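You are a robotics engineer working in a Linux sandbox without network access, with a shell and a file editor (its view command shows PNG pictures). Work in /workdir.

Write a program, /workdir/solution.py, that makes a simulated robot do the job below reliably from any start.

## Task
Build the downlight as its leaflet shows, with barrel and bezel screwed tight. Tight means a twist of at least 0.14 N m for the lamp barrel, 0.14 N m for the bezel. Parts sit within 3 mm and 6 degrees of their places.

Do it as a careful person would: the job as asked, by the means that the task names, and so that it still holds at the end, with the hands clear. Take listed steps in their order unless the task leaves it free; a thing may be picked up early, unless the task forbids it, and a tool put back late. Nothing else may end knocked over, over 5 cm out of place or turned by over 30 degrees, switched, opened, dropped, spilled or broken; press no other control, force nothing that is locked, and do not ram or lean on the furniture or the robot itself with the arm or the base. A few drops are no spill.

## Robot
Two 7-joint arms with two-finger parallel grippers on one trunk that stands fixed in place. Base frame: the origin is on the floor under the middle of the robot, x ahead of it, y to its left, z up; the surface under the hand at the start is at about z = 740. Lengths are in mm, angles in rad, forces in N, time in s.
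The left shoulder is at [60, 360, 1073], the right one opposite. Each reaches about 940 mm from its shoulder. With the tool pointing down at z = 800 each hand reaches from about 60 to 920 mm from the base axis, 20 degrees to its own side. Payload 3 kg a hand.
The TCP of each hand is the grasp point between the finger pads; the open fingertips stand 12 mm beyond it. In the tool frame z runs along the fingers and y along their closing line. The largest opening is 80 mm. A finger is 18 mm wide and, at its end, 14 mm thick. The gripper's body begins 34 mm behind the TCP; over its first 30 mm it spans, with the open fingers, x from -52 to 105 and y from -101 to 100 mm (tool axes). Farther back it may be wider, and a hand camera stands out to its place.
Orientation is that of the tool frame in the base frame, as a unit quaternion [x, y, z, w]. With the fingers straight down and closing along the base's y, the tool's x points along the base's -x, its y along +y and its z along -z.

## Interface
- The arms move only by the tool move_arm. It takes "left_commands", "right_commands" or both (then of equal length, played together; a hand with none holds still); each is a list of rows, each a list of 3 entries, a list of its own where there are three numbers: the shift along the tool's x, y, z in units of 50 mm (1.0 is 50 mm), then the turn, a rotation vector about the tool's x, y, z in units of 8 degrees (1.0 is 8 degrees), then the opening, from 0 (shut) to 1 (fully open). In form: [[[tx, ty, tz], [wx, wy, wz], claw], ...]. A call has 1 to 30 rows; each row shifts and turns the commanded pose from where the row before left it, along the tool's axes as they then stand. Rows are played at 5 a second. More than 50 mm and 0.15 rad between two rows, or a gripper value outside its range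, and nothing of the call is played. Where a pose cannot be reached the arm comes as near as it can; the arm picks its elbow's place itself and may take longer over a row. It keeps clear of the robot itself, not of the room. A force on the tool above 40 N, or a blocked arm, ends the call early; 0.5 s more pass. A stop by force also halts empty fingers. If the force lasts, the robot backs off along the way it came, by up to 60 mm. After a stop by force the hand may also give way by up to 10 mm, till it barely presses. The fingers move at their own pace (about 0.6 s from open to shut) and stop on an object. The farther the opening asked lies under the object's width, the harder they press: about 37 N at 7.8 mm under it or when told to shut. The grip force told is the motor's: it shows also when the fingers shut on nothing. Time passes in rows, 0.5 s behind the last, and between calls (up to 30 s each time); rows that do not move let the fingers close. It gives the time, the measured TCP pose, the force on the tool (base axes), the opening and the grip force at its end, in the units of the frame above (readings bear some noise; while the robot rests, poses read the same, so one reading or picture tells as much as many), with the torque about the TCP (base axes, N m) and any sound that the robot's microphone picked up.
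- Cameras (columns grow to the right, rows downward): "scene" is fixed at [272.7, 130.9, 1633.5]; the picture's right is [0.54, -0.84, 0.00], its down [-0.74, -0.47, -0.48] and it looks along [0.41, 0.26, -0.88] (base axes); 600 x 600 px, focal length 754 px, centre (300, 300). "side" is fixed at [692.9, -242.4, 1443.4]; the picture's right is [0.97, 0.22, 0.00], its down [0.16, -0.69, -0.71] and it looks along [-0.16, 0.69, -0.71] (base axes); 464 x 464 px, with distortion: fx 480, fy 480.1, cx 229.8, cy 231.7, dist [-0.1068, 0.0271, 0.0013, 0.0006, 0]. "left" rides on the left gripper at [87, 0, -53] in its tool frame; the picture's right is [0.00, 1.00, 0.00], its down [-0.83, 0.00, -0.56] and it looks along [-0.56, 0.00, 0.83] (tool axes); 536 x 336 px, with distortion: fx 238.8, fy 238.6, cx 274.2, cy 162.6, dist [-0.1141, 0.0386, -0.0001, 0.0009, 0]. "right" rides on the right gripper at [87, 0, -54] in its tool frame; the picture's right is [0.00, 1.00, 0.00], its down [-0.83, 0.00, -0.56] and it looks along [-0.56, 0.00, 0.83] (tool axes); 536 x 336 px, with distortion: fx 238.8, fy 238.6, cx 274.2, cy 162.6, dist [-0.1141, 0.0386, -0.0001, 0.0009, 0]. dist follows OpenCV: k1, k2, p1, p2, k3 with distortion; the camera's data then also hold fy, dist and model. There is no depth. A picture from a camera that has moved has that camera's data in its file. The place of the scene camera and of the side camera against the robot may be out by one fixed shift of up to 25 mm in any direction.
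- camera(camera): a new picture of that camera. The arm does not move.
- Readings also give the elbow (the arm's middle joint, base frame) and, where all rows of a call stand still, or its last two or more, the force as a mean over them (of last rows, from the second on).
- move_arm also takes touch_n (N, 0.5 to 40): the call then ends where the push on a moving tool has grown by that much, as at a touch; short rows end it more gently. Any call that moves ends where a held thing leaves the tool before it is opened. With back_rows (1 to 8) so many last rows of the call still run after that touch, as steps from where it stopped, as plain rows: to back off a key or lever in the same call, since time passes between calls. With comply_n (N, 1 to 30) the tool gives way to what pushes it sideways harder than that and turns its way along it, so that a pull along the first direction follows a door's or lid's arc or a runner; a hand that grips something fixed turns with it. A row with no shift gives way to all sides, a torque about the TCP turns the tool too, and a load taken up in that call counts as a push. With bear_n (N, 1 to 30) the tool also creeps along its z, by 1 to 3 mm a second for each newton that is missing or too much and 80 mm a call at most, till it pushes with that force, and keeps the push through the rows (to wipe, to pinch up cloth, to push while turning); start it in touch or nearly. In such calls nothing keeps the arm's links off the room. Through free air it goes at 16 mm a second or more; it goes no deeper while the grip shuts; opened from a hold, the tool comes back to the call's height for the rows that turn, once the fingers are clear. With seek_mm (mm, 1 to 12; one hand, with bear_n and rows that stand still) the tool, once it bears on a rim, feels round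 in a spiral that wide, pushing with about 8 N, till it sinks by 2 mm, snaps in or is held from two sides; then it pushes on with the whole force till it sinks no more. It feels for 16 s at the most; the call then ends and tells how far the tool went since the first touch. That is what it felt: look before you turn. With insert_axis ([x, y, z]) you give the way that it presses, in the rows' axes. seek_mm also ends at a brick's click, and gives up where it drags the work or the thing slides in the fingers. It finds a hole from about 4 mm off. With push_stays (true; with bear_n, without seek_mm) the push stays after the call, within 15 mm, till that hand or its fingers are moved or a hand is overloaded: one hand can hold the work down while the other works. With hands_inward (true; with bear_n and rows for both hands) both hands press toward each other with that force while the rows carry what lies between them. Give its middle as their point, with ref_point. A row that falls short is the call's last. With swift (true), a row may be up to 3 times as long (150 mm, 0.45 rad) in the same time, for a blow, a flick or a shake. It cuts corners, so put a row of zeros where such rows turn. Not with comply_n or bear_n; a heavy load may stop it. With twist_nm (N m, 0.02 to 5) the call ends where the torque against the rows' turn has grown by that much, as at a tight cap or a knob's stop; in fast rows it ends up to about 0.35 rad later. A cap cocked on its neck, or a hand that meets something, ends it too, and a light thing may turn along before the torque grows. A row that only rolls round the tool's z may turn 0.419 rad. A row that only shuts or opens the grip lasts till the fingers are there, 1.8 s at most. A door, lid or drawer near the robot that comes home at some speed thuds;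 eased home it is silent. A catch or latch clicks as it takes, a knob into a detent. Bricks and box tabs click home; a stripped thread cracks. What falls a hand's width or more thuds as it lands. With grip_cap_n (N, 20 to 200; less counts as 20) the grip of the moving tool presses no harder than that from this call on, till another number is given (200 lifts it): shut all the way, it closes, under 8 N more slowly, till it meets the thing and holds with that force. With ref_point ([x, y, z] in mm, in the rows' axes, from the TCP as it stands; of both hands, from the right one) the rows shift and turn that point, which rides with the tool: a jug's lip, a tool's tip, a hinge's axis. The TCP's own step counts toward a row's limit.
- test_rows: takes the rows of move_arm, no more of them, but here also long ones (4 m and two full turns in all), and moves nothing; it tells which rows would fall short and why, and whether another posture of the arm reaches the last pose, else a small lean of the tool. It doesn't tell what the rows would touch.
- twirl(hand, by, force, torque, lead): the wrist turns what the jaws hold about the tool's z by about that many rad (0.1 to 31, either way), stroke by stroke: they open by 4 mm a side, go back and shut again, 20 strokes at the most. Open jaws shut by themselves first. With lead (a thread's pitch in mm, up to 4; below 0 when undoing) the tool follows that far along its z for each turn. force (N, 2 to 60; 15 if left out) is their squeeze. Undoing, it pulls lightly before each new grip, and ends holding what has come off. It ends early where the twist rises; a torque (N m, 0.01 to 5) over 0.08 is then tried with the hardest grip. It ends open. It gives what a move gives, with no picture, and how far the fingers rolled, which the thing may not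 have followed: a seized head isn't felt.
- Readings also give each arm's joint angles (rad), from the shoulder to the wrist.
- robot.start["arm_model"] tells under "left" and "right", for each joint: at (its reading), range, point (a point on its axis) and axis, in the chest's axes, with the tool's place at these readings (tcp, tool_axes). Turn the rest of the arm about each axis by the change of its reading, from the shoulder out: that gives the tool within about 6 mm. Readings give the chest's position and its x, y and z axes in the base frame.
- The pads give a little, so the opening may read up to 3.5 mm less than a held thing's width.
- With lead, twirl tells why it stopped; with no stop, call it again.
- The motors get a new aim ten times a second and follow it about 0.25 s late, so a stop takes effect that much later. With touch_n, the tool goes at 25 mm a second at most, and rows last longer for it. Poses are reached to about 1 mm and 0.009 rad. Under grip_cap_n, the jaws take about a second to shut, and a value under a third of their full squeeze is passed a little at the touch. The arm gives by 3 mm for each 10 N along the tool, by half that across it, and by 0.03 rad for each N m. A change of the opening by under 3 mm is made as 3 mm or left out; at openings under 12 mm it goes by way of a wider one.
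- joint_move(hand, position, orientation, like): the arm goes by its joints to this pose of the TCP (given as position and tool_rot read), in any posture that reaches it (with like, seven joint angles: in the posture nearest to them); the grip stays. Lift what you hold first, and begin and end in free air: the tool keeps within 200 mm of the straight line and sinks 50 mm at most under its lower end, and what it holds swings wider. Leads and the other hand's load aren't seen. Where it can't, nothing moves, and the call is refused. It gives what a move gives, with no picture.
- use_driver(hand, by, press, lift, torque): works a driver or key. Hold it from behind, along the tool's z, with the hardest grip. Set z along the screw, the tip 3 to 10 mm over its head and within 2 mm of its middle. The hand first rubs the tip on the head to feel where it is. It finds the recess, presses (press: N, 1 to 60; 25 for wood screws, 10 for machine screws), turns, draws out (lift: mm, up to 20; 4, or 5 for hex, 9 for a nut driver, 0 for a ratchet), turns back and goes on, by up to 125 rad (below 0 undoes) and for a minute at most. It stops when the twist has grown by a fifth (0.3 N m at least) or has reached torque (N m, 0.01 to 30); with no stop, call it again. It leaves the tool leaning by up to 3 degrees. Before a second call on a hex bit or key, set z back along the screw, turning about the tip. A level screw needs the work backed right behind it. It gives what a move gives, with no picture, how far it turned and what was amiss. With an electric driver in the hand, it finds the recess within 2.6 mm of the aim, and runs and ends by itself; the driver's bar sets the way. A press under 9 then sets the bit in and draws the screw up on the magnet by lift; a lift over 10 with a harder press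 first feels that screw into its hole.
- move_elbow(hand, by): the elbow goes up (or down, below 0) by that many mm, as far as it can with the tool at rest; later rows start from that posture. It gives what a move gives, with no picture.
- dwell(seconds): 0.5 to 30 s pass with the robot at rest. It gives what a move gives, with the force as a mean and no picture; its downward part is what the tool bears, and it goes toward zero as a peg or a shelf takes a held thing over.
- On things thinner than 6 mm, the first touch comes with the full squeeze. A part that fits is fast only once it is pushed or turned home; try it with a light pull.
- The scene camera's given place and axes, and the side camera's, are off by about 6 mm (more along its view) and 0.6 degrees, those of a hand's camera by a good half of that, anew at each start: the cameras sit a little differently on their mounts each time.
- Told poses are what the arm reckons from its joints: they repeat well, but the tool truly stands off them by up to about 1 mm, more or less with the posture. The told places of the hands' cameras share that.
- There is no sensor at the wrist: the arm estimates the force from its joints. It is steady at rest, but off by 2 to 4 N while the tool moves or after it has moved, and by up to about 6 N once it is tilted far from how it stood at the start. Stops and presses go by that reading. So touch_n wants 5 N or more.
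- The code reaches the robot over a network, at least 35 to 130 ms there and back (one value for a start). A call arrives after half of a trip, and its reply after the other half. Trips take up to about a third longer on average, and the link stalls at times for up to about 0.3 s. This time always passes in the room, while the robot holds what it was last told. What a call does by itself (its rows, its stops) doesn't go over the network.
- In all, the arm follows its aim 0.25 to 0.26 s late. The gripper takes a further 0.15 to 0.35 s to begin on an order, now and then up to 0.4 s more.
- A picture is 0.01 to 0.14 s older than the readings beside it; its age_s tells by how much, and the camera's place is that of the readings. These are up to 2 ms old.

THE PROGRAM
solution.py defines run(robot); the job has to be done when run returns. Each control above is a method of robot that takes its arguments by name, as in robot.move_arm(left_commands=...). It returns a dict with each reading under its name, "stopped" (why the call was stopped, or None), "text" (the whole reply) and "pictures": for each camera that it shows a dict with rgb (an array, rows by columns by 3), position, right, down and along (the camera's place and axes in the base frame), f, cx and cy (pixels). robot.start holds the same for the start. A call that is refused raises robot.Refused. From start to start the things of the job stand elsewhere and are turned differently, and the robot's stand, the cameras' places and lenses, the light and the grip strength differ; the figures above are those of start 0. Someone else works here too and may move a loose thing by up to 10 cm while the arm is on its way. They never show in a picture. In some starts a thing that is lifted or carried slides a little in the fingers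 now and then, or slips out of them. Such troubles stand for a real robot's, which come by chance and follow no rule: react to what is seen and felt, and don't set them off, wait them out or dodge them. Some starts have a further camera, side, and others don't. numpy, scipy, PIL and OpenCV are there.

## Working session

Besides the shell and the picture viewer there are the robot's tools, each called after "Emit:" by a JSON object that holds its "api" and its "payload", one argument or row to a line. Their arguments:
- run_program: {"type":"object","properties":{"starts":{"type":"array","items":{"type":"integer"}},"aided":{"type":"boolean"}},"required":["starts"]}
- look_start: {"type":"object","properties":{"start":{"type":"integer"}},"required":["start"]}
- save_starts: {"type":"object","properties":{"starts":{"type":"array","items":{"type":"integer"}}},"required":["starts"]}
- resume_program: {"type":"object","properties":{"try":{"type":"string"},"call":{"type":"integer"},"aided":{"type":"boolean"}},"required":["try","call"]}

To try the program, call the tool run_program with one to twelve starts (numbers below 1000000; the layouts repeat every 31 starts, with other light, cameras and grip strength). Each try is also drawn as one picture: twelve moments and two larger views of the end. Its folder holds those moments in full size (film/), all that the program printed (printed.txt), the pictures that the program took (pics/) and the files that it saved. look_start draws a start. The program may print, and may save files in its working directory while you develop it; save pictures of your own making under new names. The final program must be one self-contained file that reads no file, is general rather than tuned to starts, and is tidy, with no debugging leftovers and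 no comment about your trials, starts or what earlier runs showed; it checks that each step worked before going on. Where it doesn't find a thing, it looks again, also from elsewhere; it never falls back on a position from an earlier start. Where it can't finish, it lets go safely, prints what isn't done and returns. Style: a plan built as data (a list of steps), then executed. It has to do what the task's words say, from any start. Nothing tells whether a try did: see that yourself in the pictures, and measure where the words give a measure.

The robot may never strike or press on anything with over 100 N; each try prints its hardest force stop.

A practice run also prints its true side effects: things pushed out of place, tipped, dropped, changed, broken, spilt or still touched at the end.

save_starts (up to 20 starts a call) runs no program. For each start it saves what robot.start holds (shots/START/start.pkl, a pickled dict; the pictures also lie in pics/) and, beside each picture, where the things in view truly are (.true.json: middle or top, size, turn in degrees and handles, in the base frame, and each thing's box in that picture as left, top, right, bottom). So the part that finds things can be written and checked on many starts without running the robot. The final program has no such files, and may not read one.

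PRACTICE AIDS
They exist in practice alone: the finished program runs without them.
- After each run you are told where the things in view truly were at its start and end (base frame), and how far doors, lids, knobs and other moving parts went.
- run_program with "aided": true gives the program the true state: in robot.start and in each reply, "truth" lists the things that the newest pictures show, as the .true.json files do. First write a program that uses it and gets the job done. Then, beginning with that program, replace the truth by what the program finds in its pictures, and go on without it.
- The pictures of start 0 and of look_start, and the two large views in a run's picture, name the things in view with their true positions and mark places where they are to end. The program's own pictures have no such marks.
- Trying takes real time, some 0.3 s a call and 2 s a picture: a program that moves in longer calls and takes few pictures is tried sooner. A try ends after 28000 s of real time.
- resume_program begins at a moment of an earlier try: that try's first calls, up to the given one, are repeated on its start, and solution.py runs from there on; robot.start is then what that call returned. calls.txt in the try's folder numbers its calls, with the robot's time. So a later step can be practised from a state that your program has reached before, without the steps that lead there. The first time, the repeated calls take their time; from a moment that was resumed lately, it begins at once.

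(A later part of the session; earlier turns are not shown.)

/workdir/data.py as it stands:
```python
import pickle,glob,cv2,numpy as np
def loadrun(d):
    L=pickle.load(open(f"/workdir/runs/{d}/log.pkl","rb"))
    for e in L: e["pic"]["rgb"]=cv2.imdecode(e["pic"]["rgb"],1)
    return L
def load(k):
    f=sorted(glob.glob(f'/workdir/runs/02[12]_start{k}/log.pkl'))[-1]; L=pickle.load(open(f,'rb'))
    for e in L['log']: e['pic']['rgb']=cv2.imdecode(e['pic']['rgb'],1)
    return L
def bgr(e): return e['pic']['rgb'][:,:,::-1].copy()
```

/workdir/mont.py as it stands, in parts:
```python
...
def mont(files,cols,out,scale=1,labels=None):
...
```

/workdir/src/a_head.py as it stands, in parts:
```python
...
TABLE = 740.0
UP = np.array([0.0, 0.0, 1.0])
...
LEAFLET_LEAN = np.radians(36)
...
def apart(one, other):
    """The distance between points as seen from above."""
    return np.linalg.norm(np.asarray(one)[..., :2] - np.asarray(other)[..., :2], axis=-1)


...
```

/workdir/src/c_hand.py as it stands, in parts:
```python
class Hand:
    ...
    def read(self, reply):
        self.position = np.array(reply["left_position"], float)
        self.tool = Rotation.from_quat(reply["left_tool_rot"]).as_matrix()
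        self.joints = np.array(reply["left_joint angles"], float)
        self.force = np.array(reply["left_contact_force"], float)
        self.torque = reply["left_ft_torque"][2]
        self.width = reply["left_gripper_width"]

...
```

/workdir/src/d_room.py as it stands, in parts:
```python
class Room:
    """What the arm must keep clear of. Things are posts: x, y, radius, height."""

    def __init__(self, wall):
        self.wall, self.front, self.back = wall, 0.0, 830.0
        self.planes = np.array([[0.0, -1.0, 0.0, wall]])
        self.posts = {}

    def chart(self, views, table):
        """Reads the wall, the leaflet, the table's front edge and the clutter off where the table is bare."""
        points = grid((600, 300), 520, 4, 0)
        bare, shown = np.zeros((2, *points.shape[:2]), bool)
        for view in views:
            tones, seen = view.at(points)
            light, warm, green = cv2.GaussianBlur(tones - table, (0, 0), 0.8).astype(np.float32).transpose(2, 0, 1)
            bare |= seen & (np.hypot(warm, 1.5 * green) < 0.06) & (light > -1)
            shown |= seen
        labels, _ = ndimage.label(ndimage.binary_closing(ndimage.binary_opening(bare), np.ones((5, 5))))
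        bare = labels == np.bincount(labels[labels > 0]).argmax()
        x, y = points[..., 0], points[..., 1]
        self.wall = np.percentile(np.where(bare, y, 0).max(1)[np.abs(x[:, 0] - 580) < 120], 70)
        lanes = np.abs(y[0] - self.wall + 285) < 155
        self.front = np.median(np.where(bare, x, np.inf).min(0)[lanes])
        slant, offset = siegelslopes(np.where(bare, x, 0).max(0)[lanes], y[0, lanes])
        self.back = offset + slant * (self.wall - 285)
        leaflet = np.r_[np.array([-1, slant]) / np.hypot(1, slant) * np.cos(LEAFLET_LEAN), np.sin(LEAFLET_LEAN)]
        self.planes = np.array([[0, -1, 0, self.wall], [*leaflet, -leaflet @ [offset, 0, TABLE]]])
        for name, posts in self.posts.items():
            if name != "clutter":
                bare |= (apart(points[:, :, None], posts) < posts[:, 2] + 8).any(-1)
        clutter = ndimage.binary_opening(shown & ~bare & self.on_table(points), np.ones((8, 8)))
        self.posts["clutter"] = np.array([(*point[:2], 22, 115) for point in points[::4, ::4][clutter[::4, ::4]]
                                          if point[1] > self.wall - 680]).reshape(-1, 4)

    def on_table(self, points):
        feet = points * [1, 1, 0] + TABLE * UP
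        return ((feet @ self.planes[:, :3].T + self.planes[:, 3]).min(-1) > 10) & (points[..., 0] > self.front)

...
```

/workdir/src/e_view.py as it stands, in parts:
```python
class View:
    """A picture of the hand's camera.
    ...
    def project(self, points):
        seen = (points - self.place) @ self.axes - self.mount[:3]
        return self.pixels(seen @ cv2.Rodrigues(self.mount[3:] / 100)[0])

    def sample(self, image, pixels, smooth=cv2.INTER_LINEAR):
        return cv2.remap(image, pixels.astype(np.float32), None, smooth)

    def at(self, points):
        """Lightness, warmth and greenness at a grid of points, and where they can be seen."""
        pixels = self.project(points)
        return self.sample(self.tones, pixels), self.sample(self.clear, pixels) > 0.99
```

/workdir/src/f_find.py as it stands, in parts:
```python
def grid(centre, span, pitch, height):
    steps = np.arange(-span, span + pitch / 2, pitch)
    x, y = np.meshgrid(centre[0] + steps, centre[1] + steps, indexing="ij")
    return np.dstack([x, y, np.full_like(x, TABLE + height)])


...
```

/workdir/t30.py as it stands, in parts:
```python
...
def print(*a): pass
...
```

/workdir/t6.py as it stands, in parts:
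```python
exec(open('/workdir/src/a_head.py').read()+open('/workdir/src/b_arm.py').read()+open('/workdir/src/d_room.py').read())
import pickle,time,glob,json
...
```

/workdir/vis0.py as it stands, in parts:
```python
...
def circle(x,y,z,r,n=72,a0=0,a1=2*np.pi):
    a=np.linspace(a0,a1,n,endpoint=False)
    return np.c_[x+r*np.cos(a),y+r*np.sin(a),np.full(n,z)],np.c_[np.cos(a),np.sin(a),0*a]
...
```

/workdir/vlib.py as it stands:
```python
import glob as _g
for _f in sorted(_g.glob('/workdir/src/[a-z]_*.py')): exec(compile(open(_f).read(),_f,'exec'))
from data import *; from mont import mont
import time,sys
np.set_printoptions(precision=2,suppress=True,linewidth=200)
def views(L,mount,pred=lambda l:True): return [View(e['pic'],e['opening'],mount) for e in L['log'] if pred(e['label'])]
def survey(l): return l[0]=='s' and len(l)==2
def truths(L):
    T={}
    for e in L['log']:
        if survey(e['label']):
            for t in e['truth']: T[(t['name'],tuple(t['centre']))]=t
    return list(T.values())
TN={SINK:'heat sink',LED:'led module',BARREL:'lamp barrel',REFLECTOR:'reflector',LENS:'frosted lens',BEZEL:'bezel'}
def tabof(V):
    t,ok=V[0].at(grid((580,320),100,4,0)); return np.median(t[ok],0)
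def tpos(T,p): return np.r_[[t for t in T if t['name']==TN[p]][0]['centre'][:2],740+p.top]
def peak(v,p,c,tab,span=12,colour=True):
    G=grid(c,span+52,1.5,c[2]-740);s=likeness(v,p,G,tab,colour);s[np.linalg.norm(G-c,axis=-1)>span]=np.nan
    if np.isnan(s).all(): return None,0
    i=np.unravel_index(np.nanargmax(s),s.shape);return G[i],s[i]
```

View /workdir/pics/m.png

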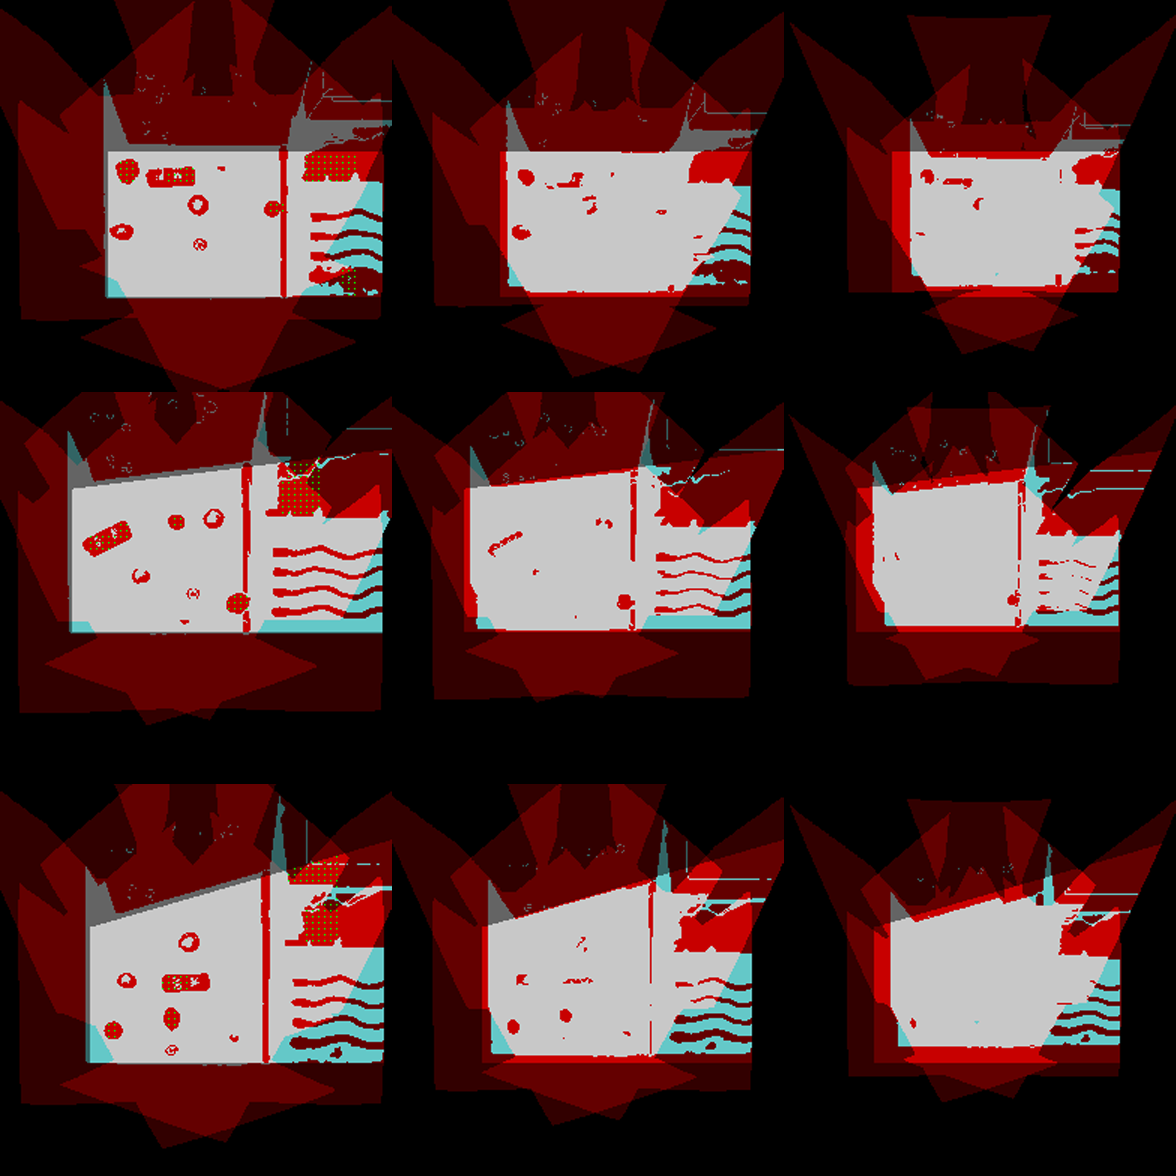

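```bash
cd /workdir && cp -r src src_v1 && python3 - <<'E'
import re
p='src/d_room.py'; s=open(p).read()
old=s[s.index('    def chart(self'):s.index('    def on_table')]
new='''    def chart(self, views, table):
        """Reads the wall, the leaflet, the table's front edge and the clutter off where the table is bare."""
        points = grid((600, 300), 520, 4, 0)
        labels, _ = ndimage.label(carve(views, points, table)[0])
        bare = labels == np.bincount(labels[labels > 0]).argmax()
        x, y = points[..., 0], points[..., 1]
        self.wall = np.percentile(np.where(bare, y, 0).max(1)[np.abs(x[:, 0] - 580) < 120], 70)
        lanes = np.abs(y[0] - self.wall + 285) < 155
        self.front = np.median(np.where(bare, x, np.inf).min(0)[lanes])
        slant, offset = siegelslopes(np.where(bare, x, 0).max(0)[lanes], y[0, lanes])
        self.back = offset + slant * (self.wall - 285)
        leaflet = np.r_[np.array([-1, slant]) / np.hypot(1, slant) * np.cos(LEAFLET_LEAN), np.sin(LEAFLET_LEAN)]
        self.planes = np.array([[0, -1, 0, self.wall], [*leaflet, -leaflet @ [offset, 0, TABLE]]])
        self.posts.pop("clutter", None)
        region = self.on_table(points) & (y > self.wall - 680) & (x > self.front + 40)
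        for posts in self.posts.values():
            region &= (apart(points[:, :, None], posts) > posts[:, 2] + 8).all(-1)
        low, high = (ndimage.binary_opening(region & carve(views, points + height * UP, table)[1], np.ones((8, 8)))
                     for height in (0, 70))
        clutter = ndimage.binary_propagation(low, mask=low | high)
        self.posts["clutter"] = np.array([(*point[:2], 11, 115) for point in points[::3, ::3][clutter[::3, ::3]]]).reshape(-1, 4)

'''
s=s.replace(old,new)
s=s.replace('class Room:','''def carve(views, points, table):
    """Which points of a grid some view shows the bare table through, and which are seen but hide it in all views."""
    bare, shown = np.zeros((2, *points.shape[:2]), bool)
    for view in views:
        tones, seen = view.at(points)
        light, warm, green = cv2.GaussianBlur(tones - table, (0, 0), 0.8).astype(np.float32).transpose(2, 0, 1)
        bare |= seen & (np.hypot(warm, 1.5 * green) < 0.06) & (light > -1)
        shown |= seen
    bare = ndimage.binary_closing(ndimage.binary_opening(bare), np.ones((5, 5)))
    return bare, shown & ~bare


class Room:''',1)
open(p,'w').write(s)
E
cat > t31.py <<'E'
from vlib import *
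out=[]
def runs():
    for run in ('025_start0','025_start1','025_start2','025_start3'):
        L=loadrun(run); yield run,[View(e['pic'],e['opening'],np.zeros(6)) for e in L[:6]]
    for k in range(4,16):
        L=load(k); yield str(k),views(L,np.zeros(6),survey)
lab=[]
for run,V in runs():
    tab=tabof(V); room=Room(550); room.chart(V,tab)
    points=grid((650,200),330,2,70); acc=[]
    for v in V:
        px=v.project(points); im=v.sample(v.rgb,px); im[v.sample(v.clear,px)<.99]=np.nan; acc.append(im)
    im=np.nan_to_num(np.nanmedian(acc,0)).astype(np.uint8)[...,::-1].copy()
    for p in room.posts['clutter']: cv2.circle(im,(int((p[1]+130)/2),int((p[0]-320)/2)),1,(0,255,0),-1)
    out.append(im[::-1,::-1]); lab.append(f'{run} {len(V)} w{room.wall:.0f}')
mont(out,4,'pics/m.png',1,lab)
E
python3 t31.py 2>&1 | grep -v -i 'warn\|nanmedian'
```

```text
(no output)
```

View /workdir/pics/m.png

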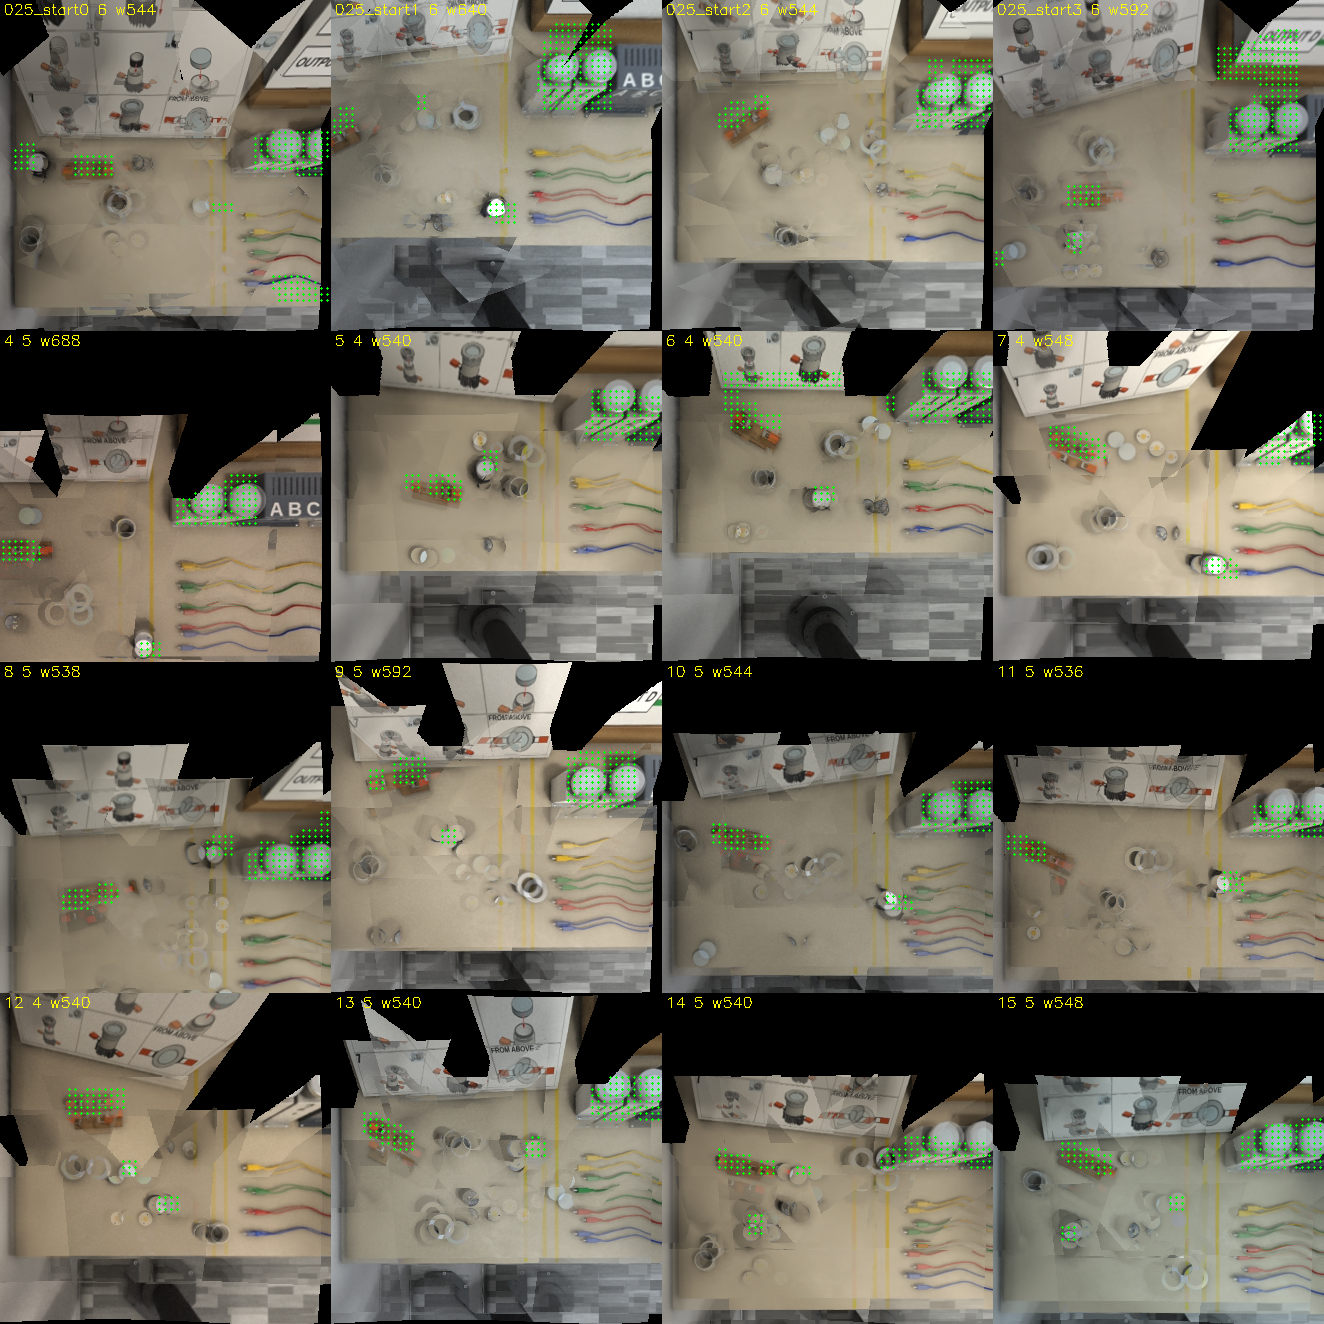

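```bash
cd /workdir && python3 - <<'E'
import json,glob
seen={}
for f in glob.glob('shots/1/pics/*.true.json'):
    d=json.load(open(f)); d=d if isinstance(d,list) else d.get('things',d)
    for t in d:
        seen[t['name']]={k:v for k,v in t.items() if k not in('box','name')}
for k,v in seen.items(): print(k,v)
E
```

```text
heat sink {'centre': [562.0, 192.0, 763.0], 'size': [64.0, 50.0, 46.0], 'yaw': -54.0, 'tilt': 0, 'foot_top_z': [740.0, 786.0]}
led module {'centre': [585.0, 308.0, 744.0], 'size': [34.0, 34.0, 8.0], 'yaw': -151.0, 'tilt': 0, 'foot_top_z': [740.0, 748.0]}
spring clip {'centre': [715.0, 567.0, 754.0], 'size': [39.0, 15.0, 18.0], 'yaw': 117.0, 'tilt': 0, 'foot_top_z': [745.0, 763.0]}
reflector {'centre': [519.0, 330.0, 750.0], 'size': [40.0, 40.0, 20.0], 'yaw': 87.0, 'tilt': 0, 'foot_top_z': [740.0, 760.0]}
frosted lens {'centre': [775.0, 352.0, 746.0], 'size': [40.0, 40.0, 12.0], 'yaw': -76.0, 'tilt': 0, 'foot_top_z': [740.0, 752.0]}
lamp barrel {'centre': [634.0, 445.0, 757.0], 'size': [48.0, 48.0, 34.0], 'yaw': -132.0, 'tilt': 0, 'foot_top_z': [740.0, 774.0]}
bezel {'centre': [781.0, 256.0, 750.0], 'size': [60.0, 60.0, 21.0], 'yaw': -163.0, 'tilt': 0, 'foot_top_z': [740.0, 761.0]}
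blue plug {'centre': [538.0, 78.0, 746.0], 'size': [13.0, 13.0, 50.0], 'yaw': 90.0, 'tilt': 90, 'foot_top_z': [740.0, 753.0]}
red plug {'centre': [590.0, 78.0, 746.0], 'size': [13.0, 13.0, 50.0], 'yaw': 90.0, 'tilt': 90, 'foot_top_z': [740.0, 753.0]}
green plug {'centre': [642.0, 78.0, 746.0], 'size': [13.0, 13.0, 50.0], 'yaw': 90.0, 'tilt': 90, 'foot_top_z': [740.0, 753.0]}
yellow plug {'centre': [694.0, 78.0, 746.0], 'size': [13.0, 13.0, 50.0], 'yaw': 90.0, 'tilt': 90, 'foot_top_z': [740.0, 753.0]}
```

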